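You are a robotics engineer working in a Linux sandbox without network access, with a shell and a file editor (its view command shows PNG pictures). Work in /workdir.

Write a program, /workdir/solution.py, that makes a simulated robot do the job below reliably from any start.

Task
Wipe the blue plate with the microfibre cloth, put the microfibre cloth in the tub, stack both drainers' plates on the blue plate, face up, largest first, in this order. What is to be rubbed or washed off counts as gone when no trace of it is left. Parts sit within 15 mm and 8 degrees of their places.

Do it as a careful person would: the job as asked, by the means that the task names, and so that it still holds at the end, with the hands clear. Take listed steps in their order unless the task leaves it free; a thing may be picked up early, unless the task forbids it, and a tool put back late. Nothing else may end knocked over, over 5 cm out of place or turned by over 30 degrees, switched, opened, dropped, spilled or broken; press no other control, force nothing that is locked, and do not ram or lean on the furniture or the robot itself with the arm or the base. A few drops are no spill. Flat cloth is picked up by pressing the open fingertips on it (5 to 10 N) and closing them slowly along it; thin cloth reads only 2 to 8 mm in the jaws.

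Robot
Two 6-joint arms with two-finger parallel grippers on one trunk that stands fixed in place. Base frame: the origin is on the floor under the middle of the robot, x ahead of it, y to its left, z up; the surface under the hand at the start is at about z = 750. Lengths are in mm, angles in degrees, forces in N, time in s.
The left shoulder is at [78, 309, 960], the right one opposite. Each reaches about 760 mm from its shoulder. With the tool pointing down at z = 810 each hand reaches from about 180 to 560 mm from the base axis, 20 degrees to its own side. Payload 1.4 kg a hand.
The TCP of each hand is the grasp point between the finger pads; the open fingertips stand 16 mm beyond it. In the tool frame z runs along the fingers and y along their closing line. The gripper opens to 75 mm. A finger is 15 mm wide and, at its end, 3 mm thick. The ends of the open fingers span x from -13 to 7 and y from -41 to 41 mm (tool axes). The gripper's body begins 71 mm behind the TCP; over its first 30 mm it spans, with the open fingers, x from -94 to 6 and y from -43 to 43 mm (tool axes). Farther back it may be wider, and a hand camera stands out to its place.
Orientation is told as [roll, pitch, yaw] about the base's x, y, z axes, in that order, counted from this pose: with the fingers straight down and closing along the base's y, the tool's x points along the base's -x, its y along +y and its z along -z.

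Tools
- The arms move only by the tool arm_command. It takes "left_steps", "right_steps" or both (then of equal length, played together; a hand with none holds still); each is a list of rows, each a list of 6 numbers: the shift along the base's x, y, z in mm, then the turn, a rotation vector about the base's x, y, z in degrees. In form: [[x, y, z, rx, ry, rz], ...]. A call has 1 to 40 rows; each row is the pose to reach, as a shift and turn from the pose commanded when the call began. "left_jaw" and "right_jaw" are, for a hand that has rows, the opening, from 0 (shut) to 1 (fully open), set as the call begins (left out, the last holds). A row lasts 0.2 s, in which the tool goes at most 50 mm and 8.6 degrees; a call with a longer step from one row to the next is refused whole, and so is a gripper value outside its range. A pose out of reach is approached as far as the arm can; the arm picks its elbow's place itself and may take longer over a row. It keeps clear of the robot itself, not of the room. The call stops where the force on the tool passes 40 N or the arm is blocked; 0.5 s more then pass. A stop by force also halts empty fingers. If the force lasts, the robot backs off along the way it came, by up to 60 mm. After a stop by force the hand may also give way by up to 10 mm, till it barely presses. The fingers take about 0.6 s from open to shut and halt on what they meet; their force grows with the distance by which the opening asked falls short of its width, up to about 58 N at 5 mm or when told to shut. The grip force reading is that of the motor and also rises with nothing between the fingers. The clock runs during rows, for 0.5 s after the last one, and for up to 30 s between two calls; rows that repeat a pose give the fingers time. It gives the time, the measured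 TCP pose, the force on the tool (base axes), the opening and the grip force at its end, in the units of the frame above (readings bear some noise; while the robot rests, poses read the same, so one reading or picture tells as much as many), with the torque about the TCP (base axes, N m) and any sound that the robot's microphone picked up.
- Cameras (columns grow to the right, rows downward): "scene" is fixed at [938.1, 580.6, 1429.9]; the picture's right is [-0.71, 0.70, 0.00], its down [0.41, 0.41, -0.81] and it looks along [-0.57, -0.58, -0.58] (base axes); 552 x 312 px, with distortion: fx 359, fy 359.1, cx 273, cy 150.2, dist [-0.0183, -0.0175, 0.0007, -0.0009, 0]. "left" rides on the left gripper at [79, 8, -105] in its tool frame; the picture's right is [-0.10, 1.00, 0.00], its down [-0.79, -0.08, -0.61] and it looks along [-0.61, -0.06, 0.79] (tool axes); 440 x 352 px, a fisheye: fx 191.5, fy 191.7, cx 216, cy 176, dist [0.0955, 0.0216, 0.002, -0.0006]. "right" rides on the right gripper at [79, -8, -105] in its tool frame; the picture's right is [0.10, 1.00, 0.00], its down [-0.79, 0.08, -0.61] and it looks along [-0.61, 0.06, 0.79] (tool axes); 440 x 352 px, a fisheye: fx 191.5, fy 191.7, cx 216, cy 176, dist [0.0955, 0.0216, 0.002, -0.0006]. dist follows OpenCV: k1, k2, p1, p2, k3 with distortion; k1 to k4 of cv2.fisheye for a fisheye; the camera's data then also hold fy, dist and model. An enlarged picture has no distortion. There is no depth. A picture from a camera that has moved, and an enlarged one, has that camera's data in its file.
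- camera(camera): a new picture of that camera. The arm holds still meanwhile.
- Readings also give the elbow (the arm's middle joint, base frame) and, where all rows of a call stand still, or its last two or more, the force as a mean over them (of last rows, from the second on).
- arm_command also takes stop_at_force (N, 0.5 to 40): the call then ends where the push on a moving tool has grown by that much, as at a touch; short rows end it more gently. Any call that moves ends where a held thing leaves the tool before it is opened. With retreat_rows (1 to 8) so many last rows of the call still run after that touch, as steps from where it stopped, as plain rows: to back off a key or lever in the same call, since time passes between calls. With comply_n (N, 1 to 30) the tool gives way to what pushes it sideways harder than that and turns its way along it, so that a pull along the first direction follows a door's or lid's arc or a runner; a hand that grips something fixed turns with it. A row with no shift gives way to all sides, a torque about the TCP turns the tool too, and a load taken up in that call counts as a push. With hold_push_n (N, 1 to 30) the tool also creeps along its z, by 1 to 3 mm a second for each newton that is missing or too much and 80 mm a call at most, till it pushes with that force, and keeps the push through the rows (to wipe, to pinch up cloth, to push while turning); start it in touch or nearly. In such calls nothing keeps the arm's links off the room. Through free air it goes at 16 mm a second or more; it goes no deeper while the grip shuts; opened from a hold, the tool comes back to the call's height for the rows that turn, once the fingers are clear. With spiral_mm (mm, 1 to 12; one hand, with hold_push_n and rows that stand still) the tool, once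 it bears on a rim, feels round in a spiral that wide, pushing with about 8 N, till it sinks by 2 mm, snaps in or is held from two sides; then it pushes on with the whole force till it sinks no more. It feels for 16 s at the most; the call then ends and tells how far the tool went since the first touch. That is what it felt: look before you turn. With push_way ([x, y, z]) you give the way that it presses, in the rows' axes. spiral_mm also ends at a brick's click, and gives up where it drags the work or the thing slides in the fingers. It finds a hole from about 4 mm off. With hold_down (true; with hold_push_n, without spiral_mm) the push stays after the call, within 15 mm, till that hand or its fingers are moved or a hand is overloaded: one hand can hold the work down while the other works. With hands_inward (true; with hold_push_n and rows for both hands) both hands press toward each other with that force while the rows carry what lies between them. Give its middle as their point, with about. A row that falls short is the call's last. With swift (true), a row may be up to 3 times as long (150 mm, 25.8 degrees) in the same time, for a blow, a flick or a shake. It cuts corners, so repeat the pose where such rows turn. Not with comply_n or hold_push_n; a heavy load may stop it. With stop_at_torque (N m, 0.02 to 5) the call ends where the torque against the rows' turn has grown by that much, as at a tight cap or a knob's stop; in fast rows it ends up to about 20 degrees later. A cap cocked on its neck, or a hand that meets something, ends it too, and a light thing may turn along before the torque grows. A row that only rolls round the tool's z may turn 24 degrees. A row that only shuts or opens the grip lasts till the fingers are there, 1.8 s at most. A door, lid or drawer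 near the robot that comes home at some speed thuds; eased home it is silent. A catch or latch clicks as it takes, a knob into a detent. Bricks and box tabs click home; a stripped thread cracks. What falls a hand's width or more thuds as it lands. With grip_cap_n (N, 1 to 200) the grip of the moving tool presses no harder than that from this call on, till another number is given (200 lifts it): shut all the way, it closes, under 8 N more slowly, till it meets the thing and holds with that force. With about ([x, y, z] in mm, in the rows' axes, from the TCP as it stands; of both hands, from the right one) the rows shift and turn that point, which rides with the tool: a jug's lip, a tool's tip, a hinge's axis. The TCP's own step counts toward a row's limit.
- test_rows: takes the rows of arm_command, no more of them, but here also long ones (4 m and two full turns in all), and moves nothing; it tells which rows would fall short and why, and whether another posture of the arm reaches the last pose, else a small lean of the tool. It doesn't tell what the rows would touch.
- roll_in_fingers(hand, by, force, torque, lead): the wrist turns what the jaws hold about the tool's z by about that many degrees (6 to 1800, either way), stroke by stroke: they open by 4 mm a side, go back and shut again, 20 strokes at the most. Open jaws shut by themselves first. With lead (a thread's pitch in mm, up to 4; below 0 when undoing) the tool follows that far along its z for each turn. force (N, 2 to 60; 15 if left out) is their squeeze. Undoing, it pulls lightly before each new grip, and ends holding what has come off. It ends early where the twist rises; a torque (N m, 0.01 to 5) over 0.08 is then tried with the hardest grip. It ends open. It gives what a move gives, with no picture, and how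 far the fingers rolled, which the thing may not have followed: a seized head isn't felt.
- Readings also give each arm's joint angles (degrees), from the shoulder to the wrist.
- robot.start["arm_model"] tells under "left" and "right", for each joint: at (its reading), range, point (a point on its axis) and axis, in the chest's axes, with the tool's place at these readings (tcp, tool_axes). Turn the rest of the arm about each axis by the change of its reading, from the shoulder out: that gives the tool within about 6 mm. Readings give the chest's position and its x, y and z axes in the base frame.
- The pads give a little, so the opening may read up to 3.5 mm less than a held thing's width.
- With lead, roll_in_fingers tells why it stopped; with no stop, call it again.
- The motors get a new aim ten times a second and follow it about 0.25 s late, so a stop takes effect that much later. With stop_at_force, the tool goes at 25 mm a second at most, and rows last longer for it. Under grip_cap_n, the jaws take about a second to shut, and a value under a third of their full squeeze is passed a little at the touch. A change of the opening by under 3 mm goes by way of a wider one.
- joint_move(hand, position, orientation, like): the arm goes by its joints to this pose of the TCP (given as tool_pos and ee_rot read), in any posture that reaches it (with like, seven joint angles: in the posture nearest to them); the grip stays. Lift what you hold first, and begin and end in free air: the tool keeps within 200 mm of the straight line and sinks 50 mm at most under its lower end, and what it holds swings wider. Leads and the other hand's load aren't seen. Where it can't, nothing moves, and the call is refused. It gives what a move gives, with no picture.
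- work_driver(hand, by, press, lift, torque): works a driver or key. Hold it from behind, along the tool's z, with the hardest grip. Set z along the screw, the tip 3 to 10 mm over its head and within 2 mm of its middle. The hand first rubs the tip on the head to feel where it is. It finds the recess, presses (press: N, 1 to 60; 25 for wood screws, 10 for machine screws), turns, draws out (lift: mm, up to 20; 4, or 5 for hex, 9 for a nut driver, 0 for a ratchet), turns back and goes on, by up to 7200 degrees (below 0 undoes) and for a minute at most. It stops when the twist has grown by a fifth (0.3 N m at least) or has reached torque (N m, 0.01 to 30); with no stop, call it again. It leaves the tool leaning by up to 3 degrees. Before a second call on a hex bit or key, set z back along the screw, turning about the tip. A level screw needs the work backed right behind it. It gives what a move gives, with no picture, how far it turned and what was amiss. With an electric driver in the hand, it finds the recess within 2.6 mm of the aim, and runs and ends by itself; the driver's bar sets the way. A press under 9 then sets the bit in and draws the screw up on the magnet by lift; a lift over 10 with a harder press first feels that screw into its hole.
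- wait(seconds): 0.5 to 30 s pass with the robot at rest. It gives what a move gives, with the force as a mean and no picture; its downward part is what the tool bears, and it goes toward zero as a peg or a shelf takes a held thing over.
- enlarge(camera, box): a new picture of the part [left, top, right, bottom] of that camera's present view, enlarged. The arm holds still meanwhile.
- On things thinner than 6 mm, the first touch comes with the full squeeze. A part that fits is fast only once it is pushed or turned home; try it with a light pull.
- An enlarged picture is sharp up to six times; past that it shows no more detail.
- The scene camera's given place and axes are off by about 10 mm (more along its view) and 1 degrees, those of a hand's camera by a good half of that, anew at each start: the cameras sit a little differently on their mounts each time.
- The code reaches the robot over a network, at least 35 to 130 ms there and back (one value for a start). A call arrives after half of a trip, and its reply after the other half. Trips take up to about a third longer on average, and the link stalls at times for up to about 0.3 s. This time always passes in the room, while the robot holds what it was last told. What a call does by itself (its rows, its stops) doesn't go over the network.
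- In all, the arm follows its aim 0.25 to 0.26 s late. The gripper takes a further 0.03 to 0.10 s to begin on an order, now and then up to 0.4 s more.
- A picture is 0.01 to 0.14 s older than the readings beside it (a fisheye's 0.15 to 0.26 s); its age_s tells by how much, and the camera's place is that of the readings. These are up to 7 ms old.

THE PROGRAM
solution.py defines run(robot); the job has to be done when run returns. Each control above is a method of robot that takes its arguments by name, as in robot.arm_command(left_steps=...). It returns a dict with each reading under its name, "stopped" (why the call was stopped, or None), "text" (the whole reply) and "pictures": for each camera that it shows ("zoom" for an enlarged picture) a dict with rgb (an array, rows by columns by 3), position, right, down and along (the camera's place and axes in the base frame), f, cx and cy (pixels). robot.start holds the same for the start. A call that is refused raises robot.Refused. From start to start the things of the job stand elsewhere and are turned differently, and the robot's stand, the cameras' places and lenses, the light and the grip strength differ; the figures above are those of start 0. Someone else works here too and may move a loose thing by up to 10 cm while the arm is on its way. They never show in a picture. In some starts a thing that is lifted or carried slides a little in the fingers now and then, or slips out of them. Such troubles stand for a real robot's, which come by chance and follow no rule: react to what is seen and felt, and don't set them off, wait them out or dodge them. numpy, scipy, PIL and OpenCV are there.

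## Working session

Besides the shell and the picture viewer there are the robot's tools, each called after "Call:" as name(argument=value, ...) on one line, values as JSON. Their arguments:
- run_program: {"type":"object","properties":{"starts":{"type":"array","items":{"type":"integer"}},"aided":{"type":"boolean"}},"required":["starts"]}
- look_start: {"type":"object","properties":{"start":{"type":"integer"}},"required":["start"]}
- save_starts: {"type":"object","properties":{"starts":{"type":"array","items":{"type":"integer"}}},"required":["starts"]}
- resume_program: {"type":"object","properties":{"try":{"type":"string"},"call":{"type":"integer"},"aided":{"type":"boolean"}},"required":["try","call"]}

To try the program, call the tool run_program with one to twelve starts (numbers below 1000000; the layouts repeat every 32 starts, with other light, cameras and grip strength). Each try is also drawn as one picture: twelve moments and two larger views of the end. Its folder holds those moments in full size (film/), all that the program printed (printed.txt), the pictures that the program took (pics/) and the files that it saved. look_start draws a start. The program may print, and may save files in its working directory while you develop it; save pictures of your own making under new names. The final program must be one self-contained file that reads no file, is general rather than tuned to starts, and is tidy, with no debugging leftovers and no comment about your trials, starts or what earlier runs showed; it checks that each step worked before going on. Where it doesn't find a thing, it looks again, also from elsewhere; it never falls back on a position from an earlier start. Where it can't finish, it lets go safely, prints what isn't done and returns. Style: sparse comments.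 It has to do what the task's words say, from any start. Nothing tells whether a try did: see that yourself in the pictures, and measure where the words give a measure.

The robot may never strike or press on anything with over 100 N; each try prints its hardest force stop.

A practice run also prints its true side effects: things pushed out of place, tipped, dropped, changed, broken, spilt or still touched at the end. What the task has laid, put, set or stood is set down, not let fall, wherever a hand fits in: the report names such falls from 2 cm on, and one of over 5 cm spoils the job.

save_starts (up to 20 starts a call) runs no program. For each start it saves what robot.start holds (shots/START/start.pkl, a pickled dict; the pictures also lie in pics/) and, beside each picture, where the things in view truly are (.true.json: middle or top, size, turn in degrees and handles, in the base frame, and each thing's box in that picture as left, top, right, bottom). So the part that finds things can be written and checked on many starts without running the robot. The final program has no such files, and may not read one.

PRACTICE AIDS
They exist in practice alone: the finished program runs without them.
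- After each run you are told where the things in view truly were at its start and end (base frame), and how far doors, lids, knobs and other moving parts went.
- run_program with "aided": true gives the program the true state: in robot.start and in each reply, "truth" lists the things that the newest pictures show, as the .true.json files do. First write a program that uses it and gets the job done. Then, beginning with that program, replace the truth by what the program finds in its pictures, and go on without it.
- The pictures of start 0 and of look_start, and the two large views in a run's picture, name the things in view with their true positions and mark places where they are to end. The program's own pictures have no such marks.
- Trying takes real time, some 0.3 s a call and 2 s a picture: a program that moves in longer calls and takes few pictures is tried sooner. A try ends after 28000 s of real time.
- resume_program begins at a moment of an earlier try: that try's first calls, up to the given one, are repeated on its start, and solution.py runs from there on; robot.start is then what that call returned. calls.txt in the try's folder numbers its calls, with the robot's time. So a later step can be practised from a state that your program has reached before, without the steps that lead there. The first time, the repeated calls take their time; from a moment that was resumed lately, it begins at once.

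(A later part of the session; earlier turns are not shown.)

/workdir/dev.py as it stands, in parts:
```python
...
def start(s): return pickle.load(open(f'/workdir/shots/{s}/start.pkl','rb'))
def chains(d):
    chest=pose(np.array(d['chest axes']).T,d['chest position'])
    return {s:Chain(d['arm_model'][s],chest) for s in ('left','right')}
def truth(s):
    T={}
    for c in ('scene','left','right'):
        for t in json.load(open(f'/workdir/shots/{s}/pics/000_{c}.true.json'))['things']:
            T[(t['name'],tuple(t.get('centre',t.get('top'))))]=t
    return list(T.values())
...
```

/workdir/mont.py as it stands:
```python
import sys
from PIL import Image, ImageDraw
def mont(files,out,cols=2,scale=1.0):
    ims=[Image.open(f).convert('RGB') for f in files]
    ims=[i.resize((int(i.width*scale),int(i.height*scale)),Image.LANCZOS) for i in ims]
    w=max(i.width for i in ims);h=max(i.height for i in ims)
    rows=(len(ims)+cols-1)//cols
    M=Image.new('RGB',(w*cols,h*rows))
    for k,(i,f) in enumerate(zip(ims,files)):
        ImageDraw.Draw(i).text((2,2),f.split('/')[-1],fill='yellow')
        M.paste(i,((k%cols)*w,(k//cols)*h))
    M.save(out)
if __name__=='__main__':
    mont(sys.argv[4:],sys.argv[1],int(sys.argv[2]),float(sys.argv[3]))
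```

```bash
cd /workdir && cat src/e_common.py src/e3.py src/e4.py dev.py showlog.py
```

```text
import pickle
from collections import namedtuple
Kind=namedtuple('Kind','name radius height slope depth stand')
ENAMEL=Kind('enamel plate',105,28,13,24,848.3); SNACK=Kind('snack plate',88,24,24,22,833); CAKE=Kind('cake plate',72,20,22,20,819); SAMBAL=Kind('sambal dish',55,19,25,18,803)
RACKS={'right':[(ENAMEL,-103.2),(SNACK,-51.2),(CAKE,-0.4),(SAMBAL,49.6)],'left':[(ENAMEL,-103.8),(SNACK,-52),(SNACK,-8),(CAKE,43),(SAMBAL,93.2)]}
LOG=[]
def log(name,view,*rims):
    LOG.append((name,{k:v for k,v in view.__dict__.items() if k!='_edges'},[[(r.centre,r.normal,r.radius) for r in rs] for rs in rims])); pickle.dump(LOG,open('log.pkl','wb'))
def loose(view,turn,shift,which=None):
    return [(spin(turn*e,view.T[:3,3]),which) for e in np.eye(3)]+[(slide(shift*e),which) for e in np.eye(3)]
def rack_axes(rim):
    w=unit(np.cross(UP,rim.normal)); w=w*np.sign(w[0]); u=np.cross(rim.normal,w); return w,u*np.sign(u[2])
def grasp(arm,rim,kind,e):
    s=np.radians(kind.slope); wall=e*np.cos(s)+rim.normal*np.sin(s); m=rim.normal*np.cos(s)-e*np.sin(s)
    return frame(-wall,m*arm.sign,rim.centre+rim.radius*e-wall*(kind.depth-16))@pose(np.eye(3),[1,0,0])
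def rim_frame(rim,toward):
    return frame(rim.normal,toward-rim.centre,rim.centre)
def show(arm,name,pl):
    t=min([t for t in arm.readings['truth'] if t['name']==name],key=lambda t:np.linalg.norm(np.array(t['centre'])-pl))
    return t['centre'],t['tilt'],t['yaw']

import pickle
from collections import namedtuple
Kind=namedtuple('Kind','name radius height slope depth stand')
ENAMEL=Kind('enamel plate',105,28,13,24,848.3); SNACK=Kind('snack plate',88,24,24,22,833); CAKE=Kind('cake plate',72,20,22,20,819); SAMBAL=Kind('sambal dish',55,19,25,18,803)
RACKS={'right':[(ENAMEL,-103.2),(SNACK,-51.2),(CAKE,-0.4),(SAMBAL,49.6)],'left':[(ENAMEL,-103.8),(SNACK,-52),(SNACK,-8),(CAKE,43),(SAMBAL,93.2)]}
LOG=[]
def log(name,view,*rims):
    LOG.append((name,{k:v for k,v in view.__dict__.items() if k!='_edges'},[[(r.centre,r.normal,r.radius) for r in rs] for rs in rims])); pickle.dump(LOG,open('log.pkl','wb'))
def loose(view,turn,shift,which=None):
    return [(spin(turn*e,view.T[:3,3]),which) for e in np.eye(3)]+[(slide(shift*e),which) for e in np.eye(3)]
def rack_axes(rim):
    w=unit(np.cross(UP,rim.normal)); w=w*np.sign(w[0]); u=np.cross(rim.normal,w); return w,u*np.sign(u[2])
def grasp(arm,rim,kind,e):
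    s=np.radians(kind.slope); wall=e*np.cos(s)+rim.normal*np.sin(s); m=rim.normal*np.cos(s)-e*np.sin(s)
    return frame(-wall,m*arm.sign,rim.centre+rim.radius*e-wall*(kind.depth-16))@pose(np.eye(3),[1,0,0])
def rim_frame(rim,toward):
    return frame(rim.normal,toward-rim.centre,rim.centre)
def show(arm,name,pl):
    t=min([t for t in arm.readings['truth'] if t['name']==name],key=lambda t:np.linalg.norm(np.array(t['centre'])-pl))
    return t['centre'],t['tilt'],t['yaw']
def run(robot):
    np.set_printoptions(precision=1,suppress=True,linewidth=150)
    rd=dict(robot.start); arms={s:Arm(robot,s,rd) for s in('left','right')}
    tr=robot.start['truth']; racks={}
    for t in tr:
        if t['name']=='plate drainer':
            side='right' if t['yaw']>0 else 'left'; a=heading(t['yaw']); n=a*np.sin(np.radians(70))+UP*np.cos(np.radians(70))
            racks[side]=[(k,Rim(np.r_[t['centre'][:2],k.stand]+a*d+n*(k.height/2-1.5),n,k.radius)) for k,d in RACKS[side]]
        if t['name']=='blue plate': blue0=Rim(np.r_[t['centre'][:2],778.5],UP,122.5)
    for a in arms.values(): print('calib',a.calibrate(),a.mount[:3,3])
    foot=4
    for side in ORDER:
        arm=arms[side]; rack=racks[side]; kind=rack[0][0]; print('=====',side,kind.name,rd['time'])
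        def target():
            w,u=rack_axes(rack[0][1]); g=np.radians(25); return grasp(arm,rack[0][1],kind,u*np.cos(g)-w*np.sin(g))
        def refit(turn,shift,roll,name):
            v=arm.look(); rims=[r for k,r in rack]; w,u=rack_axes(rims[0])
            F=RimFit(v,rims,loose(v,turn,shift)+[(slide(w*roll),k) for k in range(len(rims))]).solve()
            log(name,v,F.rims,rims); print(name,'%.2f'%F.score,F.seen.round(2).tolist(),F.found.round(2).tolist(),F.rims[0].centre-rims[0].centre)
            rack[:]=[(k,r) for (k,_),r in zip(rack,F.rims)]
        G=target(); L=shifted(G@pose(np.eye(3),[0,0,-60]),unit(rack[0][1].normal*[1,1,0])*70); L[2,3]=max(L[2,3],965)
        q=arm.solve(L,[0,10,90,60,90,0]); print('look',q)
        arm.follow(arm.arc(arm.q,q),jaw=26); refit(2.5,7,3,'look')
        P=target()@pose(np.eye(3),[0,0,-kind.depth-18]); arm.follow([shifted(P,UP*10),P]); refit(1,3,1,'pre')
        G=target(); P=G@pose(np.eye(3),[0,0,-kind.depth-6])
        arm.follow([P],speed=15); print('gapP',gap(arm.T,P)); arm.settle(P)
        print(arm.follow([G],speed=12)); print('gapG',gap(arm.T,G)); arm.settle(G); print('gapG',gap(arm.T,G),arm.q)
        rim=rack.pop(0)[1]; print('before',show(arm,kind.name,rim.centre))
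        print('grip',arm.grip(0,5),arm.read('finger_force'),arm.read('contact_force'),show(arm,kind.name,rim.centre),gap(arm.T,G))
        held=rim.at(inv(G)); w,u=rack_axes(rim)
        P0=rim_frame(rim,G[:3,3]); H=inv(P0)@G
        P1=pose(rot(np.cross(u,-w)*25)@P0[:3,:3],rim.centre+u*190+w*50)
        path=[shifted(P0,u*20)]+[between(shifted(P0,u*20),P1,t) for t in np.linspace(0,1,7)[1:]]
        print('lift',arm.margin([P@H for P in path])[0],arm.follow([P@H for P in path],speed=25,turn=5),arm.read('opening'),show(arm,kind.name,P1[:3,3]),P1[:3,3])
        def place(blue,height,psi,tilt):
            f=unit(np.cross(blue.normal,np.cross(heading(psi*arm.sign),blue.normal))); Pp=frame(blue.normal,-f,blue.centre+blue.normal*height)
            return Pp@pose(rot([tilt,0,0]),np.zeros(3))
        psi=45 if side=='right' else 20; tilt=max(0,28-kind.slope)
        rest=foot+kind.height-30
        P2=place(blue0,200,psi,tilt); P3=place(blue0,rest+70,psi,tilt)
        path=[between(P1,P2,t) for t in np.linspace(0,1,9)[1:]]+[P3]
        print('carry',arm.margin([P@H for P in path])[0],arm.follow([P@H for P in path],speed=30,turn=6),arm.read('opening'),arm.q,gap(arm.T,P3@H))
        blue=blue0
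        for k,h in enumerate((70,30)):
            v=arm.look(); T=arm.T; X,Y,Z=T[:3,:3].T; p=T[:3,3]; s=1 if k==0 else 0.4
            F=RimFit(v,[held.at(T)],[(spin(6*s*X,p),None),(spin(6*s*Y,p),None),(spin(3*s*Z,p),None),(slide(3*s*Z),None),(slide(2*s*X),None),(slide(1.2*s*Y),None)]).solve()
            old=held.at(T); held=F.rims[0].at(inv(T)); print('held %.2f'%F.score,F.seen.round(2),F.x,'slope',np.degrees(np.arcsin(-held.normal[2])),held.centre)
            F2=RimFit(v,[blue],loose(v,2.5*s,8*s),F.rims).solve(); print('blue %.2f'%F2.score,F2.seen.round(2),F2.rims[0].centre-blue.centre,F2.rims[0].normal*57.3)
            log('hover',v,F.rims+F2.rims,[old,blue]); blue=F2.rims[0]
            c,_,_=show(arm,kind.name,blue0.centre+UP*(h+rest)); print('  seen offset',F.rims[0].centre-F.rims[0].normal*(kind.height/2-1.5)-blue.centre,'true',c-blue0.centre,'tilt',np.degrees(np.arccos(F.rims[0].normal@blue.normal)),_,show(arm,kind.name,c)[1])
            H=inv(rim_frame(held,np.zeros(3)))
            lift=0.55*kind.radius*np.sin(np.radians(tilt))
            goal=place(blue,rest+lift+(30 if k==0 else 2),psi,tilt)@H
            print(' down',arm.margin([goal])[0],arm.follow([goal],speed=15),gap(arm.T,goal),arm.read('contact_force')); arm.settle(goal); print('  ',gap(arm.T,goal),arm.read('contact_force'),arm.q)
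        sc=View(robot.start['pictures']['scene']); px=sc.project(Rim(blue0.centre+UP*20,UP,170).points()); robot.enlarge(camera='scene',box=[int(x) for x in np.r_[px.min(0),px.max(0)]])
        print('low',show(arm,kind.name,blue0.centre+UP*rest))
        arm.grip(13,3); print('open',show(arm,kind.name,blue0.centre+UP*rest),arm.read('contact_force'))
        T=shifted(arm.T,-UP*max(0,lift*1.7-5)); arm.follow([T],speed=8); print('lowered',show(arm,kind.name,blue0.centre+UP*rest),arm.read('contact_force'))
        robot.enlarge(camera='scene',box=[int(x) for x in np.r_[px.min(0),px.max(0)]])
        T=arm.T@pose(np.eye(3),[0,0,-40]); arm.follow([T],speed=8); print('out',show(arm,kind.name,blue0.centre+UP*rest),arm.read('contact_force'))
        arm.follow([shifted(T,UP*200)])
        q=arm.solve(frame([0.3,0,-1],[0,1,0],[350,-300*arm.sign,1010]),[0,10,90,60,90,0]); arm.follow(arm.arc(arm.q,q))
        foot+=6
ORDER=['right','left','right']
def lean(arm,p,deg,yaw=None):
    h=unit((np.asarray(p)-arm.chain.base)*[1,1,0]); z=h*np.sin(np.radians(deg))-UP*np.cos(np.radians(deg))
    return frame(z,np.cross(UP,h if yaw is None else heading(yaw)),p)
def run(robot):
    np.set_printoptions(precision=1,suppress=True,linewidth=150)
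    rd=dict(robot.start); arms={s:Arm(robot,s,rd) for s in('left','right')}
    def tru(n): return [t for t in rd['truth'] if t['name']==n][0]
    sc=View(robot.start['pictures']['scene'])
    def snap(c,r=170):
        px=sc.project(Rim(c,UP,r).points()); robot.enlarge(camera='scene',box=[int(x) for x in np.r_[px.min(0),px.max(0)]])
    def st(n):
        c=tru('microfibre cloth'); print(n,rd['time'],arm.T[:3,3],arm.read('opening'),arm.read('finger_force'),arm.read('contact_force'),rd['stopped'],'cloth',c['centre'],c['top_z'],'blue',tru('blue plate')['centre'])
    arm=arms['right']; arm.calibrate()
    c=np.array(tru('microfibre cloth')['centre']); b=np.array(tru('blue plate')['centre'])
    G=lean(arm,np.r_[c[:2],768],20,0); P=lean(arm,np.r_[c[:2]-[40,0],900],30,0)
    print(arm.solve(P),arm.solve(G))
    arm.follow([shifted(P,UP*50),P],jaw=75); log('cloth',arm.look())
    arm.follow([G@pose(np.eye(3),[0,0,-50])]); st('above')
    arm.follow([G],speed=10); st('down')
    arm.command(np.zeros((5,6)),hold_push_n=6); st('pushed'); snap(c+UP*30)
    arm.command(np.zeros((8,6)),0,hold_push_n=5); st('shut'); snap(c+UP*30)
    arm.follow([G@pose(np.eye(3),[0,0,-50]),shifted(P,UP*40)],speed=25); st('up'); snap(c+UP*90,200); log('held',arm.look())
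    W=lean(arm,np.r_[b[:2],790],10)
    arm.follow([lean(arm,np.r_[b[:2],930],25),shifted(W,UP*20)],speed=25); st('over'); snap(b+UP*30)
    arm.command(np.zeros((10,6)),hold_push_n=6,push_way=[0,0,-1]); st('pushed'); snap(b+UP*30)
    rows=[[r*np.cos(t),r*np.sin(t),0,0,0,0] for t,r in zip(np.arange(1,41)*0.5,np.linspace(5,50,40))]
    arm.command(rows,hold_push_n=6,push_way=[0,0,-1]); st('spiral'); print(rd['text']); snap(b+UP*30)
    arm.follow([shifted(arm.T,UP*60),lean(arm,np.r_[b[:2]+[-20,-120],950],30)],speed=25); st('off'); snap(b+UP*30,140); log('after',arm.look())
import pickle,sys,json,glob,time,os
import numpy as np
from PIL import Image, ImageDraw
np.set_printoptions(precision=1,suppress=True,linewidth=170)
PARTS=os.environ.get('PARTS','kin cam fit').split()
for _p in PARTS: exec(compile(open(f'/workdir/src/{_p}.py').read(),_p,'exec'),globals())
def start(s): return pickle.load(open(f'/workdir/shots/{s}/start.pkl','rb'))
def chains(d):
    chest=pose(np.array(d['chest axes']).T,d['chest position'])
    return {s:Chain(d['arm_model'][s],chest) for s in ('left','right')}
def truth(s):
    T={}
    for c in ('scene','left','right'):
        for t in json.load(open(f'/workdir/shots/{s}/pics/000_{c}.true.json'))['things']:
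            T[(t['name'],tuple(t.get('centre',t.get('top'))))]=t
    return list(T.values())
def tool_of(d,side):
    return pose(Rotation.from_euler('xyz',d[side+'_ee_rot'],degrees=True).as_matrix()@TOOL_DOWN,d[side+'_tool_pos'])
def true_rims(tr):
    out=[]
    dr=[t for t in tr if t['name']=='plate drainer']
    for t in tr:
        if t['name'] in('blue plate','enamel plate','snack plate','cake plate','sambal dish'):
            if t['tilt']>40:
                d=min(dr,key=lambda d:abs(d['centre'][1]-t['centre'][1]))
                n=heading(d['yaw'])*np.sin(np.radians(70))+UP*np.cos(np.radians(70))
            else: n=UP
            r=Rim(np.array(t['centre'])+n*(t['size'][2]/2-1.5),n,t['size'][0]/2-0.5); r.name=t['name']; out.append(r)
    return out
def loadpic(path):
    p=json.load(open(path[:-4]+'.json')); p['rgb']=np.array(Image.open(path).convert('RGB')); return p
def draw(view,rims,scale=2,cols=((255,255,0),(0,255,255),(255,0,255),(0,255,0)),img=None,mask=True):
    im=view.rgb.copy()
    if mask: im[~view.clear]=im[~view.clear]//2+np.array([40,0,0],np.uint8)
    im=cv2.resize(im,None,fx=scale,fy=scale,interpolation=cv2.INTER_CUBIC)
    for rs,c in zip(rims,cols):
        for r in rs:
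            for u,v in view.project(r.points(60)):
                if abs(u)<5000 and abs(v)<5000: cv2.circle(im,(int((u+.5)*scale),int((v+.5)*scale)),1,c,-1)
    return im
def sheet(ims,out,cols=3,labels=None):
    w=max(i.shape[1] for i in ims);h=max(i.shape[0] for i in ims)
    M=Image.new('RGB',(w*cols,h*((len(ims)+cols-1)//cols)))
    for k,i in enumerate(ims):
        p=Image.fromarray(i)
        if labels: ImageDraw.Draw(p).text((3,3),str(labels[k]),fill='white',stroke_width=1,stroke_fill='black')
        M.paste(p,((k%cols)*w,(k//cols)*h))
    M.save(out)
def kabsch(A,B):
    a,b=A.mean(0),B.mean(0); R=Rotation.align_vectors(B-b,A-a)[0].as_matrix(); return pose(R,b-R@a)
from dev import *
run=sys.argv[1]; sel=sys.argv[2] if len(sys.argv)>2 else ':'; scale=float(sys.argv[3]) if len(sys.argv)>3 else 1.2
L=pickle.load(open(run+'/log.pkl','rb')); idx=eval(f'np.arange(len(L))[{sel}]'); ims=[];lab=[]
for k in np.atleast_1d(idx):
    name,d,rims=L[k][:3]; v=View.__new__(View); v.__dict__=d
    ims.append(draw(v,[[Rim(*r) for r in rs] for rs in rims],scale,mask=False)); lab.append(f'{k} {name}')
sheet(ims,'pics/a.png',min(len(ims),int(1800/(440*scale))),lab)
```

View /workdir/start0/pics/000_scene.png

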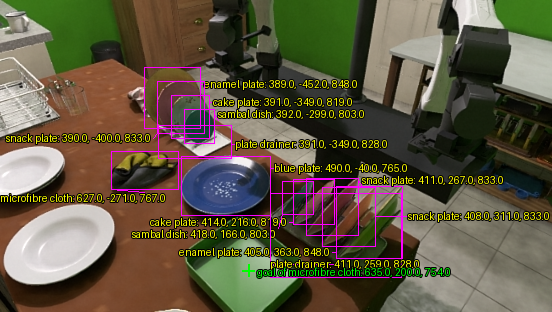

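```bash
cd /workdir && ls runs/007_start0 runs/007_start0/pics runs/008_start0 runs/008_start0/pics runs/008_start9 && cat runs/007_start0/printed.txt | head -80 && cat runs/008_start0/printed.txt && python3 - <<'E'
from dev import *
for t in truth(0): print(t)
E
```

```text
runs/007_start0:
calls.txt
film
film.png
log.pkl
pics
printed.txt
solution.py

runs/007_start0/pics:
000_left.json
000_left.png
000_right.json
000_right.png
000_scene.json
000_scene.png
001_left.json
001_left.png
002_right.json
002_right.png
004_right.json
004_right.png
007_right.json
007_right.png
020_right.json
020_right.png
026_right.json
026_right.png
032_zoom.json
032_zoom.png
035_zoom.json
035_zoom.png
042_left.json
042_left.png
044_left.json
044_left.png
056_left.json
056_left.png
062_left.json
062_left.png
068_zoom.json
068_zoom.png
071_zoom.json
071_zoom.png
078_right.json
078_right.png
080_right.json
080_right.png
093_right.json
093_right.png
097_right.json
097_right.png
103_zoom.json
103_zoom.png
107_zoom.json
107_zoom.png

runs/008_start0:
calls.txt
film
film.png
log.pkl
pics
printed.txt
solution.py

runs/008_start0/pics:
000_left.json
000_left.png
000_right.json
000_right.png
000_scene.json
000_scene.png
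001_right.json
001_right.png
003_right.json
003_right.png
008_zoom.json
008_zoom.png
010_zoom.json
010_zoom.png
013_zoom.json
013_zoom.png
014_right.json
014_right.png
016_zoom.json
016_zoom.png
019_zoom.json
019_zoom.png
022_zoom.json
022_zoom.png
024_zoom.json
024_zoom.png
025_right.json
025_right.png

runs/008_start9:
calls.txt
film
film.png
log.pkl
pics
printed.txt
solution.py
calib True [ 70.1   8.5 -94.5]
calib True [ 80.8  -9.5 -97.5]
===== right enamel plate 0.0
look [-28.5  -6.6 109.3  57.6  74.3 -17.5]
look 0.67 [0.58, 0.86, 1.0, 1.0] [0.78, 0.83, 0.71, 0.46] [ 6.7 -9.7 11.8]
pre 0.61 [1.0, 1.0, 1.0, 1.0] [0.75, 0.38, 0.53, 0.8] [-1.9 -5.4 -5. ]
gapP [-2.8  2.4 -4.4 -0.   1.  -0.4]
None
gapG [ 1.   0.9 -3.3  0.3  0.3  0. ]
gapG [-0.3 -0.1  1.8  0.  -0.2  0.2] [-36.9   8.6 104.4  49.1  73.1 -27.7]
before ([389.0, -452.0, 848.0], 70, 114.0)
grip 2.6 58.4 [-0.5, 0.9, 0.6] ([389.0, -455.0, 849.0], 68, 111.0) [ 0.   3.9  1.6  1.2 -0.4 -0.1]
lift 30.85127074489082 None 2.5 ([439.0, -500.0, 1005.0], 63, 59.0) [ 444.6 -513.2 1040.3]
carry 31.16294262338988 None 2.5 [ 11.9  15.  143.9 -35.1  64.1  71.9] [-1.2  3.8 -8.7  2.7 -0.2  2.5]
held 0.85 [0.7] [-0.6 -0.1  0.3 -0.3 -0.1  0.8] slope 16.67305303515524 [-2.2 30.5 91.8]
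blue 0.70 [0.6] [-0.1  8.2 20.2] [-3.4 -1.1 57.2]
  seen offset [  3.6 -18.1  52.3] true [ 10.  -15.   49.5] tilt 16.530875767663794 72.0 18
 down 30.494972791309607 None [-0.7  1.4  2.6 -0.  -0.5  1. ] [1.3, -0.4, 2.4]
   [ 1.5 -0.2  1.5  0.1 -0.1 -0.3] [-0.1, -0.2, -2.6] [ 13.   21.2 144.8 -43.   61.9  70.4]
held 0.85 [0.7] [ 0.  -0.   0.  -0.1 -0.   0.1] slope 16.636527495117438 [-2.3 30.5 91.7]
blue 0.78 [0.5] [-1.4 -0.8  0.5] [-3.5 -1.1 57.2]
  seen offset [-4.7 -1.7 32.5] true [ 1.   0.  30.5] tilt 15.224677982731217 76.0 16
 down 30.208056586401483 None [-1.7 -1.  -7.6 -0.2  1.2 -0.2] [-4.6, -1.1, 4.2]
   [-2.9 -1.2 -4.6 -0.5  1.3 -0.1] [-2.3, -0.4, 1.0] [ 12.9  28.4 144.8 -51.9  61.7  70.6]
low ([497.0, -37.0, 792.0], 14, 75.0)
open ([495.0, -38.0, 786.0], 11, 74.0) [-1.8, 0.1, 0.9]
lowered ([494.0, -37.0, 775.0], 2, 73.0) [-2.9, -2.4, 3.3]
out ([493.0, -38.0, 772.0], 0, 73.0) [3.2, 0.5, -3.2]
===== left enamel plate 39.0
look [ -7.5 -10.9 113.4  53.4  83.4   5.2]
look 0.64 [0.79, 1.0, 0.82, 1.0, 1.0] [0.79, 0.7, 0.81, 0.35, 0.64] [-2.2 -9.1 -2.7]
pre 0.66 [1.0, 0.93, 1.0, 0.68, 0.58] [0.83, 0.45, 0.58, 0.74, 0.73] [4.1 3.2 3.3]
gapP [ 1.9  1.7  1.6  0.4 -0.1 -0. ]
None
gapG [-1.7 -4.  -9.5 -0.5  1.5 -0.2]
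gapG [0.2 0.5 0.2 0.1 0.1 0.1] [-20.7  -1.5 118.   41.4  76.4  -3.6]
before ([405.0, 363.0, 848.0], 70, -61.0)
grip 2.9 57.7 [-1.0, 0.5, 2.5] ([404.0, 363.0, 849.0], 70, -62.0) [ 0.6 -2.3  1.  -1.1 -0.3 -0.1]
lift 40.19890639638373 None 2.9 ([433.0, 427.0, 1000.0], 66, -31.0) [ 447.5  424.1 1028.3]
carry 16.185936374983342 None 2.9 [ 45.6  16.8 139.9 -33.  115.2 101.3] [-0.3 -4.8 -4.4 -4.6 -0.7 -2.2]
held 0.80 [0.6] [ 0.5 -0.1 -0.3 -0.3 -0.1 -0.8] slope 16.19664698874938 [ -3.  -29.7  92. ]
blue 0.66 [0.8] [-0.8 -4.4 -5.5] [ 1.6  2.5 57.2]
  seen offset [ 0.8 17.5 78.9] true [ 0.  14.  74.5] tilt 14.500006306323172 -34.0 15
 down 14.582961962862939 None [ 1.6 -0.4  1.8 -0.4 -0.1 -0.3] [-0.7, -1.3, 1.8]
   [-0.2 -0.4  0.3  0.4 -0.2  0.1] [-3.2, 0.0, -0.7] [ 42.4  25.5 140.8 -43.1 105.7 103.6]
held 0.83 [0.6] [ 0.  -0.1  0.1 -0.1 -0.  -0.2] slope 16.302797840826454 [ -3.3 -30.   91.8]
blue 0.73 [0.4] [0.8 2.9 4.3] [ 1.1  2.9 57.2]
  seen offset [-2.5  0.2 36.6] true [-4.  -2.  35.5] tilt 15.597197041854765 -40.0 15
 down 14.678539857945992 None [-3.6  3.4 -7.5  0.8  0.6 -0.2] [0.1, 0.1, 2.6]
   [-1.   0.8 -1.4  0.4  0.5 -0. ] [-1.0, 0.2, -1.9] [ 42.4  32.  141.5 -51.6 105.8 103.4]
low ([488.0, -42.0, 794.0], 13, -40.0)
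open ([487.0, -41.0, 792.0], 9, -39.0) [0.6, -0.7, -1.6]
lowered ([486.0, -40.0, 781.0], 3, -40.0) [-1.5, -0.6, 2.4]
out ([490.0, -38.0, 778.0], 0, -40.0) [3.0, -0.9, -2.3]
===== right snack plate 76.3
look [ -8.2 -10.  117.4  48.7  94.4  -0.5]
look 0.75 [0.62, 1.0, 1.0] [0.85, 0.81, 0.65] [ 4.8 12.3  1.7]
pre 0.64 [0.89, 1.0, 1.0] [0.78, 0.71, 0.46] [-2.8 -4.2 -0.4]
gapP [-2.9  1.4 -3.7  0.2  1.  -0.1]
None
gapG [ 2.2 -0.5 -5.5 -0.1  0.2 -0.1]
gapG [ 0.3  0.3  1.3 -0.1 -0.1  0.2] [-22.3   2.4 118.7  35.4  87.2 -12.8]
before ([390.0, -401.0, 833.0], 70, 113.0)
grip 2.3 58.2 [-1.2, 1.4, 1.2] ([392.0, -402.0, 834.0], 70, 111.0) [ 0.1  2.1  1.4  1.  -0.3 -0.4]
lift 45.188575207514155 None 2.3 ([434.0, -450.0, 979.0], 62, 71.0) [ 449.4 -460.3 1022.1]
carry 33.21798812957226 None 2.1 [ 12.9  19.9 142.1 -39.6  64.7  73.4] [ -3.9   4.  -10.9   1.5   0.2   2.9]
held 0.85 [0.7] [-0.3  1.9  0.4  0.3  0.4 -0.5] slope 25.482267848163108 [13.6 38.  72.8]
blue 0.71 [0.6] [23.7 20.8 16.7] [-3.8 -1.4 57.2]
  seen offset [-28.1 -17.2  64.9] true [ 5.   0.  60.5] tilt 9.271455666939506 80.0 10
 down 29.610993742301446 None [ 2.8 -0.4  3.2  0.4 -0.6 -0.7] [1.1, -2.4, 4.6]
   [-0.3  0.7  1.1  0.  -0.3  0.4] [-0.3, -0.4, -1.7] [ 20.1  31.7 142.8 -58.4  79.7  76.9]
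held 0.84 [0.7] [ 0.2 -0.1 -0.2  0.3  0.1 -0.5] slope 25.122934976658904 [13.4 37.2 73.5]
blue 0.25 [0.4] [ 1.5 -2.9  1.1] [-3.9 -1.5 57.1]
  seen offset [-3.1  0.4 29.2] true [35.  13.  22.5] tilt 4.798227342831906 72.0 5
 down 22.717509952913915 None [ -2.   -4.3 -14.8  -1.1   2.4  -0.1] [-2.7, -1.0, 5.7]
   [-5.1 -3.6 -8.  -1.3  1.7 -0.5] [-1.3, -1.3, 6.1] [ 19.2  39.6 140.8 -67.   77.5  76.9]
low ([532.0, -19.0, 793.0], 1, 74.0)
open ([527.0, -24.0, 792.0], 10, 75.0) [-1.3, -0.2, 4.7]
lowered ([526.0, -24.0, 793.0], 11, 75.0) [-1.2, -0.4, 5.7]
out ([502.0, -45.0, 786.0], 5, 72.0) [3.4, 2.0, -2.1]
[ 2.9 41.6 68.4 40.  89.9  2.5] [ 2.7 75.3 32.5 52.2 89.9  2.6]
above 4.9 [ 610.6 -271.9  807.9] 75.0 0.0 [-15.0, 0.0, -1.1] None cloth [626.0, -271.0, 766.0] 801.0 blue [490.0, -40.0, 765.0]
down 6.7 [ 633.4 -272.3  791.8] 75.0 0.1 [-15.2, -0.8, 6.2] None cloth [629.0, -270.0, 764.0] 800.0 blue [490.0, -40.0, 765.0]
pushed 8.3 [ 635.3 -272.9  782.3] 74.9 0.1 [-17.1, 0.2, 5.9] None cloth [630.0, -270.0, 764.0] 800.0 blue [490.0, -40.0, 765.0]
shut 9.6 [ 634.5 -284.5  779.3] 25.7 2.0 [-1.1, -1.3, 1.9] stopped in row 1 (right hand): the force on the tool passed its limit at 40 N (the readings are from after the stop); the commanded pose is now the measured one cloth [630.0, -274.0, 764.0] 802.0 blue [490.0, -40.0, 765.0]
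up 12.1 [ 585.7 -266.7  934.4] 10.1 55.2 [15.3, 0.1, 2.7] None cloth [619.0, -264.0, 919.0] 986.0 blue [490.0, -40.0, 765.0]
over 16.1 [495.6 -37.7 822.5] 9.8 54.1 [-15.4, -8.8, -0.5] None cloth [497.0, -45.0, 786.0] 842.0 blue [490.0, -40.0, 765.0]
pushed 18.8 [497.6 -36.4 799.7] 9.8 53.6 [-0.3, -0.8, 3.7] None cloth [498.0, -44.0, 777.0] 820.0 blue [490.0, -40.0, 765.0]
spiral 27.1 [551.3 -42.5 810.6] 9.9 54.0 [-4.6, -3.1, 14.0] None cloth [523.0, -64.0, 775.0] 809.0 blue [490.0, -40.0, 765.0]
time: 27.1
left_tool_pos: [278.8, 440.4, 986.1]
left_ee_rot: [0.7, 0.0, 0.3]
left_contact_force: [-0.2, 0.2, 0.5]
left_torque: [0.0, 0.03, 0.02]
left_opening: 75.0
left_finger_force: 0.0
left_joint angles: [-27.8, 5.3, 0.0, 97.7, 76.7, 90.6, -27.5]
left_elbow: [99.0, 321.0, 1222.9]
right_tool_pos: [551.3, -42.5, 810.6]
right_ee_rot: [0.7, -16.8, 29.5]
right_contact_force: [-4.6, -3.1, 14.0]
right_torque: [-0.16, 0.19, -0.17]
right_opening: 9.9
right_finger_force: 54.0
right_joint angles: [27.4, 77.4, 0.0, 18.3, 67.6, 88.7, -2.0]
right_elbow: [306.1, -172.0, 1017.9]
right hand out of reach, approached as far as the arm can: row 38 (row 38: the arm can't take that pose from this posture; short by 16.0 mm and 0.0 degrees)
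right joints allow a turn about the tool's z of: [120.0, -110.0]
chest position: [-0.3, 0.0, 959.9]
chest axes: [[1.0, 0.0, 0.0003], [0.0, 1.0, 0.0], [-0.0003, 0.0, 1.0]]
stops so far: 1, the hardest at 40 N
off 28.2 [544.9 -45.9 804. ] 9.9 54.8 [-9.9, -5.3, 8.6] None cloth [520.0, -66.0, 775.0] 809.0 blue [490.0, -40.0, 765.0]
{'name': 'microfibre cloth', 'centre': [627.0, -271.0, 767.0], 'corners': [[712.0, -263.0, 758.0], [552.0, -211.0, 768.0], [518.0, -238.0, 756.0], [627.0, -339.0, 775.0]], 'top_z': 800.0, 'own_corners': [[518.0, -238.0, 756.0], [626.0, -274.0, 753.0], [676.0, -313.0, 753.0], [629.0, -275.0, 791.0]], 'lies_open': 0.31, 'box': [157, 188, 189, 246]}
{'name': 'blue plate', 'centre': [490.0, -40.0, 765.0], 'size': [246.0, 246.0, 30.0], 'yaw': -90.0, 'tilt': 0, 'foot_top_z': [750.0, 780.0], 'box': [207, 142, 319, 230]}
{'name': 'cloth tub', 'top': [635.0, 200.0, 754.0], 'size': [214.0, 174.0], 'yaw': -90.0}
{'name': 'enamel plate', 'centre': [405.0, 363.0, 848.0], 'size': [211.0, 211.0, 28.0], 'yaw': -61.0, 'tilt': 70, 'foot_top_z': [730.0, 967.0], 'box': [413, 152, 468, 255]}
{'name': 'enamel plate', 'centre': [389.0, -452.0, 848.0], 'size': [211.0, 211.0, 28.0], 'yaw': 114.0, 'tilt': 70, 'foot_top_z': [730.0, 967.0], 'box': [-13, 85, 77, 212]}
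{'name': 'snack plate', 'centre': [408.0, 311.0, 833.0], 'size': [177.0, 177.0, 24.0], 'yaw': -61.0, 'tilt': 70, 'foot_top_z': [734.0, 932.0], 'box': [416, 155, 462, 237]}
{'name': 'snack plate', 'centre': [411.0, 267.0, 833.0], 'size': [177.0, 177.0, 24.0], 'yaw': -61.0, 'tilt': 70, 'foot_top_z': [734.0, 932.0], 'box': [382, 152, 450, 241]}
{'name': 'snack plate', 'centre': [390.0, -400.0, 833.0], 'size': [177.0, 177.0, 24.0], 'yaw': 114.0, 'tilt': 70, 'foot_top_z': [734.0, 932.0], 'box': [28, 96, 103, 199]}
{'name': 'cake plate', 'centre': [414.0, 216.0, 819.0], 'size': [145.0, 145.0, 20.0], 'yaw': -61.0, 'tilt': 70, 'foot_top_z': [738.0, 900.0], 'box': [364, 155, 420, 227]}
{'name': 'cake plate', 'centre': [391.0, -349.0, 819.0], 'size': [145.0, 145.0, 20.0], 'yaw': 114.0, 'tilt': 70, 'foot_top_z': [738.0, 900.0], 'box': [69, 106, 131, 189]}
{'name': 'sambal dish', 'centre': [418.0, 166.0, 803.0], 'size': [111.0, 111.0, 19.0], 'yaw': -61.0, 'tilt': 70, 'foot_top_z': [740.0, 866.0], 'box': [342, 157, 388, 212]}
{'name': 'sambal dish', 'centre': [392.0, -299.0, 803.0], 'size': [111.0, 111.0, 19.0], 'yaw': 114.0, 'tilt': 70, 'foot_top_z': [740.0, 866.0], 'box': [112, 115, 157, 177]}
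{'name': 'plate drainer', 'centre': [391.0, -349.0, 828.0], 'size': [287.0, 130.0, 156.0], 'yaw': 89.0, 'tilt': 0, 'foot_top_z': [750.0, 906.0], 'box': [85, 92, 192, 169]}
{'name': 'plate drainer', 'centre': [411.0, 259.0, 828.0], 'size': [287.0, 130.0, 156.0], 'yaw': -86.0, 'tilt': 0, 'foot_top_z': [750.0, 906.0], 'box': [327, 142, 428, 194]}
```

```bash
cd /workdir && python3 mont.py pics/a.png 4 1.0 runs/008_start0/pics/003_right.png runs/008_start0/pics/008_zoom.png runs/008_start0/pics/013_zoom.png runs/008_start0/pics/014_right.png runs/008_start0/pics/019_zoom.png runs/008_start0/pics/022_zoom.png runs/008_start0/pics/024_zoom.png runs/008_start0/pics/025_right.png; cat runs/008_start9/printed.txt | grep -v '^left\|^right\|^chest'; cat runs/008_start0/calls.txt
```

```text
[12.7 45.4 61.9 42.7 89.5 11.1] None
above 5.2 [ 604.6 -171.8  804.7] 74.9 0.1 [-3.8, -0.5, 0.8] None cloth [627.0, -171.0, 767.0] 800.0 blue [490.0, 60.0, 765.0]
down 7.0 [ 635.2 -168.   786.5] 74.9 0.1 [-3.7, -0.5, 4.1] None cloth [631.0, -170.0, 765.0] 799.0 blue [490.0, 60.0, 765.0]
pushed 7.8 [ 629.3 -168.9  777.2] 74.9 0.0 [1.3, -0.1, 2.0] None cloth [631.0, -170.0, 764.0] 799.0 blue [490.0, 60.0, 765.0]
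shut 13.6 [ 630.3 -174.7  774.7] 9.2 52.2 [-3.9, -1.2, 4.1] None cloth [633.0, -171.0, 766.0] 800.0 blue [490.0, 60.0, 765.0]
up 15.9 [ 576.9 -175.8  903.7] 8.9 51.9 [2.5, -0.1, -2.3] None cloth [579.0, -177.0, 865.0] 928.0 blue [490.0, 60.0, 765.0]
over 18.6 [507.4  26.6 934.5] 8.2 51.0 [4.2, 2.4, 1.1] None cloth [519.0, 38.0, 915.0] 982.0 blue [490.0, 60.0, 765.0]
pushed 21.2 [510.3  29.2 905.8] 8.2 50.8 [10.1, 8.4, 1.2] None cloth [509.0, 32.0, 859.0] 927.0 blue [490.0, 60.0, 765.0]
spiral 29.5 [556.9  29.7 838.3] 8.2 50.4 [-2.3, -1.6, 1.0] None cloth [569.0, 39.0, 814.0] 878.0 blue [490.0, 60.0, 765.0]
time: 29.5
off 30.4 [561.8  33.2 848.5] 8.2 50.6 [-0.4, -1.1, 1.6] None cloth [566.0, 38.0, 809.0] 872.0 blue [490.0, 60.0, 765.0]
1 0.1 s camera
2 3.4 s arm_command
3 3.5 s camera
4 4.9 s arm_command
5 6.7 s arm_command
6 8.3 s arm_command
7 8.3 s enlarge
8 9.6 s arm_command
9 9.7 s enlarge
10 12.1 s arm_command
11 12.2 s enlarge
12 12.3 s camera
13 16.1 s arm_command
14 16.2 s enlarge
15 18.8 s arm_command
16 18.9 s enlarge
17 27.1 s arm_command
18 27.2 s enlarge
19 28.2 s arm_command
20 28.3 s enlarge
21 28.4 s camera
```

View /workdir/pics/a.png

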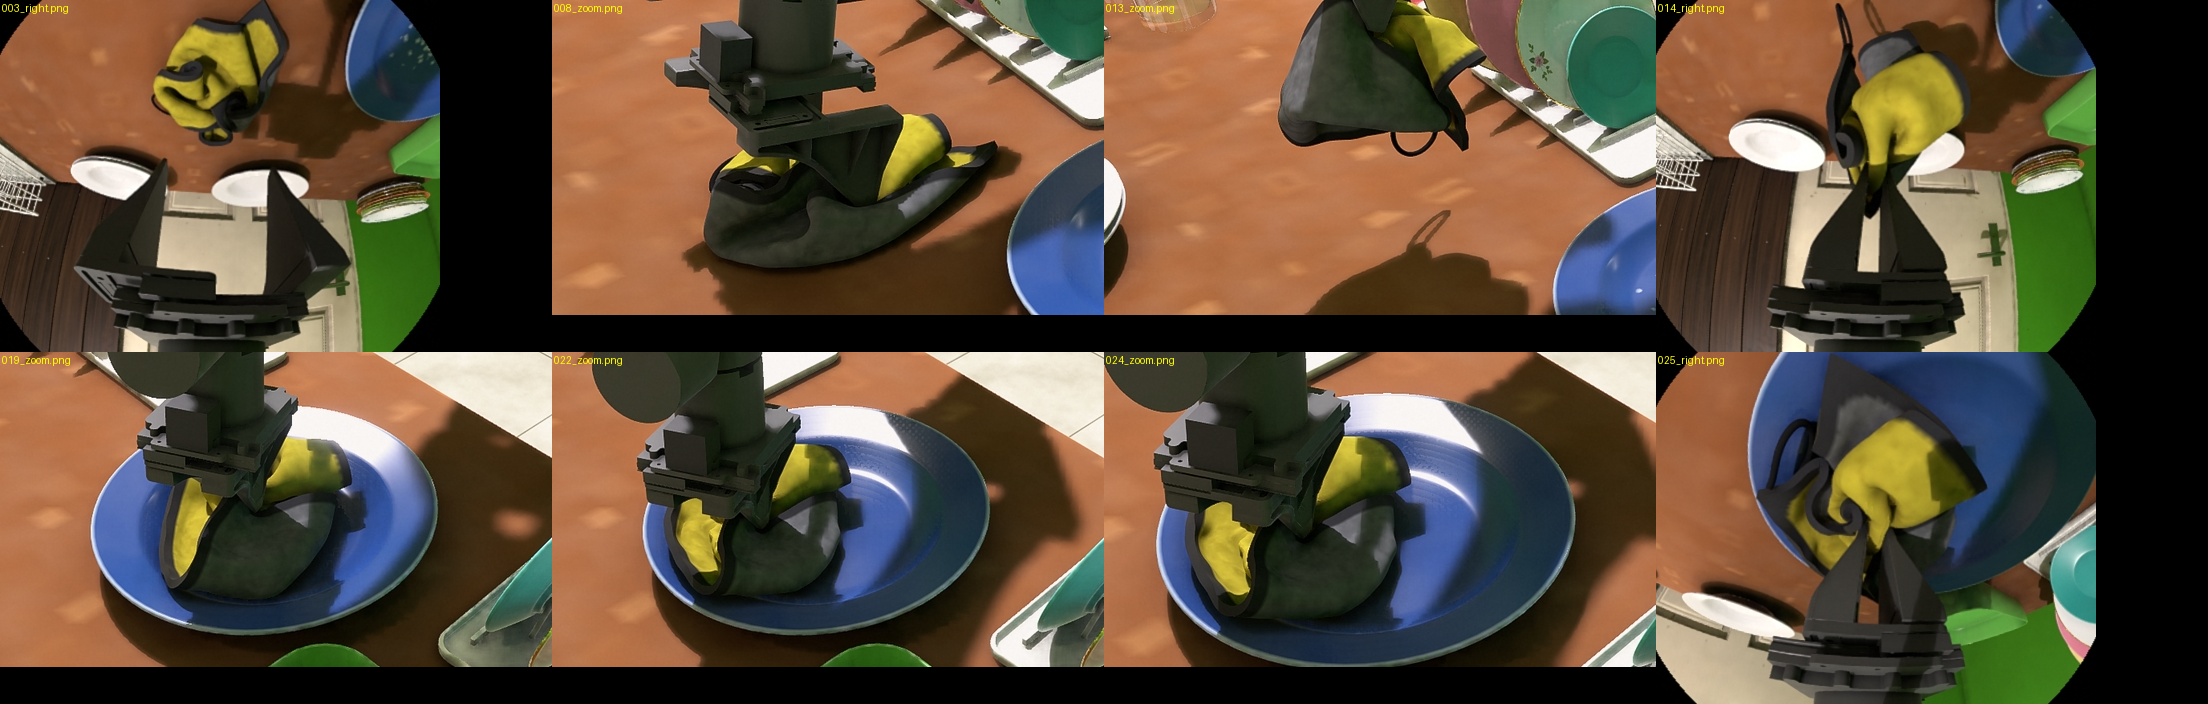

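```bash
cd /workdir && python3 - <<'E'
from dev import *
d=start(0); C=chains(d)
for s in C: print(s,C[s].low,C[s].high,C[s].base)
for s in [0]+list(range(2,32))+[33,65]:
    d=start(s); tr=truth(s)
    g=lambda n:[np.array(t.get('centre',t.get('top')))[:2] for t in tr if t['name']==n]
    print(s,np.array(d['left_tool_pos']).round(),np.array(d['left_ee_rot']).round(),np.array(d['right_tool_pos']).round(),np.array(d['right_ee_rot']).round(),'blue',g('blue plate'),'cl',g('microfibre cloth'),'tub',g('cloth tub'),[t['yaw'] for t in tr if t['name']=='cloth tub'])
E
```

```text
left [-148.  -88.    2.  -88.    2. -118.] [173. 118. 175.  88. 178. 118.] [ 60. 300. 919.]
right [-148.  -88.    2.  -88.    2. -118.] [173. 118. 175.  88. 178. 118.] [  59.8 -300.   919. ]
0 [279. 440. 986.] [1. 0. 0.] [ 306. -139.  989.] [ 0. -1.  0.] blue [array([490., -40.])] cl [array([ 627., -271.])] tub [array([635., 200.])] [-90.0]
2 [263. 463. 988.] [0. 0. 0.] [ 246. -116. 1033.] [0. 0. 0.] blue [array([440.,  10.])] cl [array([ 577., -221.])] tub [array([585., 250.])] [-90.0]
3 [277. 442. 987.] [1. 0. 0.] [ 247. -487.  987.] [-1.  0. -0.] blue [array([490., -40.])] cl [array([ 627., -271.])] tub [array([635., 200.])] [-90.0]
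4 [276. 438. 986.] [0. 1. 0.] [ 245. -484.  987.] [-1.  0. -0.] blue [array([490., -40.])] cl [array([ 627., -271.])] tub [array([635., 200.])] [-90.0]
5 [277. 442. 985.] [1. 0. 0.] [ 297. -154. 1027.] [-0. -0.  0.] blue [array([490., -40.])] cl [array([ 627., -271.])] tub [array([635., 200.])] [-90.0]
6 [276. 442. 987.] [1. 0. 0.] [ 248. -481. 1017.] [-1. -0. -0.] blue [array([490., -40.])] cl [array([ 627., -271.])] tub [array([635., 200.])] [-90.0]
7 [278. 443. 988.] [0. 0. 0.] [ 247. -483.  988.] [-1. -0. -0.] blue [array([490., -40.])] cl [array([ 627., -271.])] tub [array([635., 200.])] [-90.0]
8 [280. 443. 987.] [1. 0. 0.] [ 303. -143. 1019.] [-0. -1.  0.] blue [array([490., -40.])] cl [array([ 627., -271.])] tub [array([635., 200.])] [-90.0]
9 [247. 482. 987.] [ 0. -0.  0.] [ 279. -441.  986.] [-1.  0. -0.] blue [array([490.,  60.])] cl [array([ 627., -171.])] tub [array([635., 300.])] [-90.0]
10 [ 278.  442. 1011.] [1. 0. 0.] [ 246. -482.  987.] [-1.  0. -0.] blue [array([490., -40.])] cl [array([ 627., -271.])] tub [array([635., 200.])] [-90.0]
11 [332. 536. 877.] [ 1. -1.  1.] [ 396. -303.  885.] [-1.  0.  1.] blue [array([440.,  10.])] cl [array([ 577., -221.])] tub [array([585., 250.])] [-90.0]
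12 [262. 462. 988.] [1. 0. 0.] [259. -83. 989.] [1. 0. 0.] blue [array([440.,  10.])] cl [array([ 577., -221.])] tub [array([585., 250.])] [-90.0]
13 [266. 464. 987.] [ 0. -0.  0.] [ 310. -126.  989.] [ 0. -1.  0.] blue [array([440.,  10.])] cl [array([ 577., -221.])] tub [array([585., 250.])] [-90.0]
14 [329. 219. 989.] [-1. -0. -0.] [ 277. -440. 1015.] [-1.  0. -0.] blue [array([490.,  60.])] cl [array([ 627., -171.])] tub [array([635., 300.])] [-90.0]
15 [335. 209. 989.] [-1. -0. -0.] [ 312. -117.  989.] [0. 0. 1.] blue [array([490.,  60.])] cl [array([ 627., -171.])] tub [array([635., 300.])] [-90.0]
16 [290. 419. 985.] [1. 0. 0.] [ 335. -209.  989.] [0. 0. 0.] blue [array([490., -90.])] cl [array([ 627., -321.])] tub [array([635., 150.])] [-90.0]
17 [263. 464. 986.] [0. 0. 0.] [ 261. -462.  986.] [-1.  0. -0.] blue [array([440.,  10.])] cl [array([ 577., -221.])] tub [array([585., 250.])] [-90.0]
18 [264. 462. 987.] [ 0. -0.  0.] [ 264. -464.  986.] [-0. -0. -0.] blue [array([490.,  10.])] cl [array([ 627., -221.])] tub [array([635., 250.])] [-90.0]
19 [ 243.  481. 1017.] [ 1. -0.  0.] [ 279. -444.  988.] [-1.  0. -0.] blue [array([490.,  60.])] cl [array([ 627., -171.])] tub [array([635., 300.])] [-90.0]
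20 [261. 463. 988.] [1. 1. 0.] [ 304. -132. 1025.] [-0.  1.  0.] blue [array([440.,  10.])] cl [array([ 577., -221.])] tub [array([585., 250.])] [-90.0]
21 [245. 484. 987.] [1. 0. 0.] [ 280. -441. 1008.] [-1. -0. -0.] blue [array([490.,  60.])] cl [array([ 627., -171.])] tub [array([635., 300.])] [-90.0]
22 [246. 485. 988.] [ 1. -0.  0.] [ 279. -442.  985.] [-1. -0. -0.] blue [array([490.,  60.])] cl [array([ 627., -171.])] tub [array([635., 300.])] [-90.0]
23 [ 280.  440. 1016.] [1. 0. 0.] [ 287. -172.  989.] [-0. -0.  0.] blue [array([440., -40.])] cl [array([ 577., -271.])] tub [array([585., 200.])] [-90.0]
24 [330. 218. 989.] [-1. -0.  0.] [ 280. -439.  987.] [-1.  0. -0.] blue [array([440.,  60.])] cl [array([ 577., -171.])] tub [array([585., 300.])] [-90.0]
25 [ 281.  439. 1018.] [1. 0. 0.] [ 294. -162.  989.] [-0. -1.  0.] blue [array([440., -40.])] cl [array([ 577., -271.])] tub [array([585., 200.])] [-90.0]
26 [247. 483. 987.] [1. 0. 0.] [ 278. -443.  987.] [-1.  0. -0.] blue [array([490.,  60.])] cl [array([ 627., -171.])] tub [array([635., 300.])] [-90.0]
27 [289. 419. 988.] [0. 1. 0.] [ 227. -500.  987.] [-1.  0. -0.] blue [array([490., -90.])] cl [array([ 627., -321.])] tub [array([635., 150.])] [-90.0]
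28 [278. 442. 987.] [1. 0. 0.] [ 247. -483.  988.] [-1.  0. -0.] blue [array([490., -40.])] cl [array([ 627., -271.])] tub [array([635., 200.])] [-90.0]
29 [278. 441. 987.] [1. 0. 0.] [ 245. -485.  987.] [-1.  0. -0.] blue [array([490., -40.])] cl [array([ 627., -271.])] tub [array([635., 200.])] [-90.0]
30 [292. 415. 987.] [1. 0. 0.] [ 331. -212.  989.] [0. 0. 0.] blue [array([440., -90.])] cl [array([ 577., -321.])] tub [array([585., 150.])] [-90.0]
31 [313. 112. 989.] [-0.  0. -0.] [ 262. -461.  987.] [-1.  0. -0.] blue [array([440.,  10.])] cl [array([ 577., -221.])] tub [array([585., 250.])] [-90.0]
33 [278. 437. 986.] [0. 0. 0.] [ 307. -298.  987.] [ 0. -0.  1.] blue [array([440., -40.])] cl [array([ 577., -271.])] tub [array([585., 200.])] [-90.0]
65 [ 280.  438. 1012.] [1. 0. 0.] [ 307. -301. 1013.] [ 0. -0.  0.] blue [array([440., -40.])] cl [array([ 577., -271.])] tub [array([585., 200.])] [-90.0]
```

```bash
cd /workdir && python3 mont.py pics/a.png 4 1.1 runs/007_start0/pics/004_right.png runs/007_start0/pics/007_right.png runs/007_start0/pics/078_right.png runs/007_start0/pics/080_right.png runs/007_start0/pics/020_right.png runs/007_start0/pics/062_left.png runs/007_start0/pics/093_right.png runs/007_start0/pics/071_zoom.png; ls runs/007_start0/film
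```

```text
00_0s.png
01_11s.png
02_23s.png
03_29s.png
04_41s.png
05_53s.png
06_65s.png
07_76s.png
08_87s.png
09_94s.png
10_104s.png
11_112s.png
```

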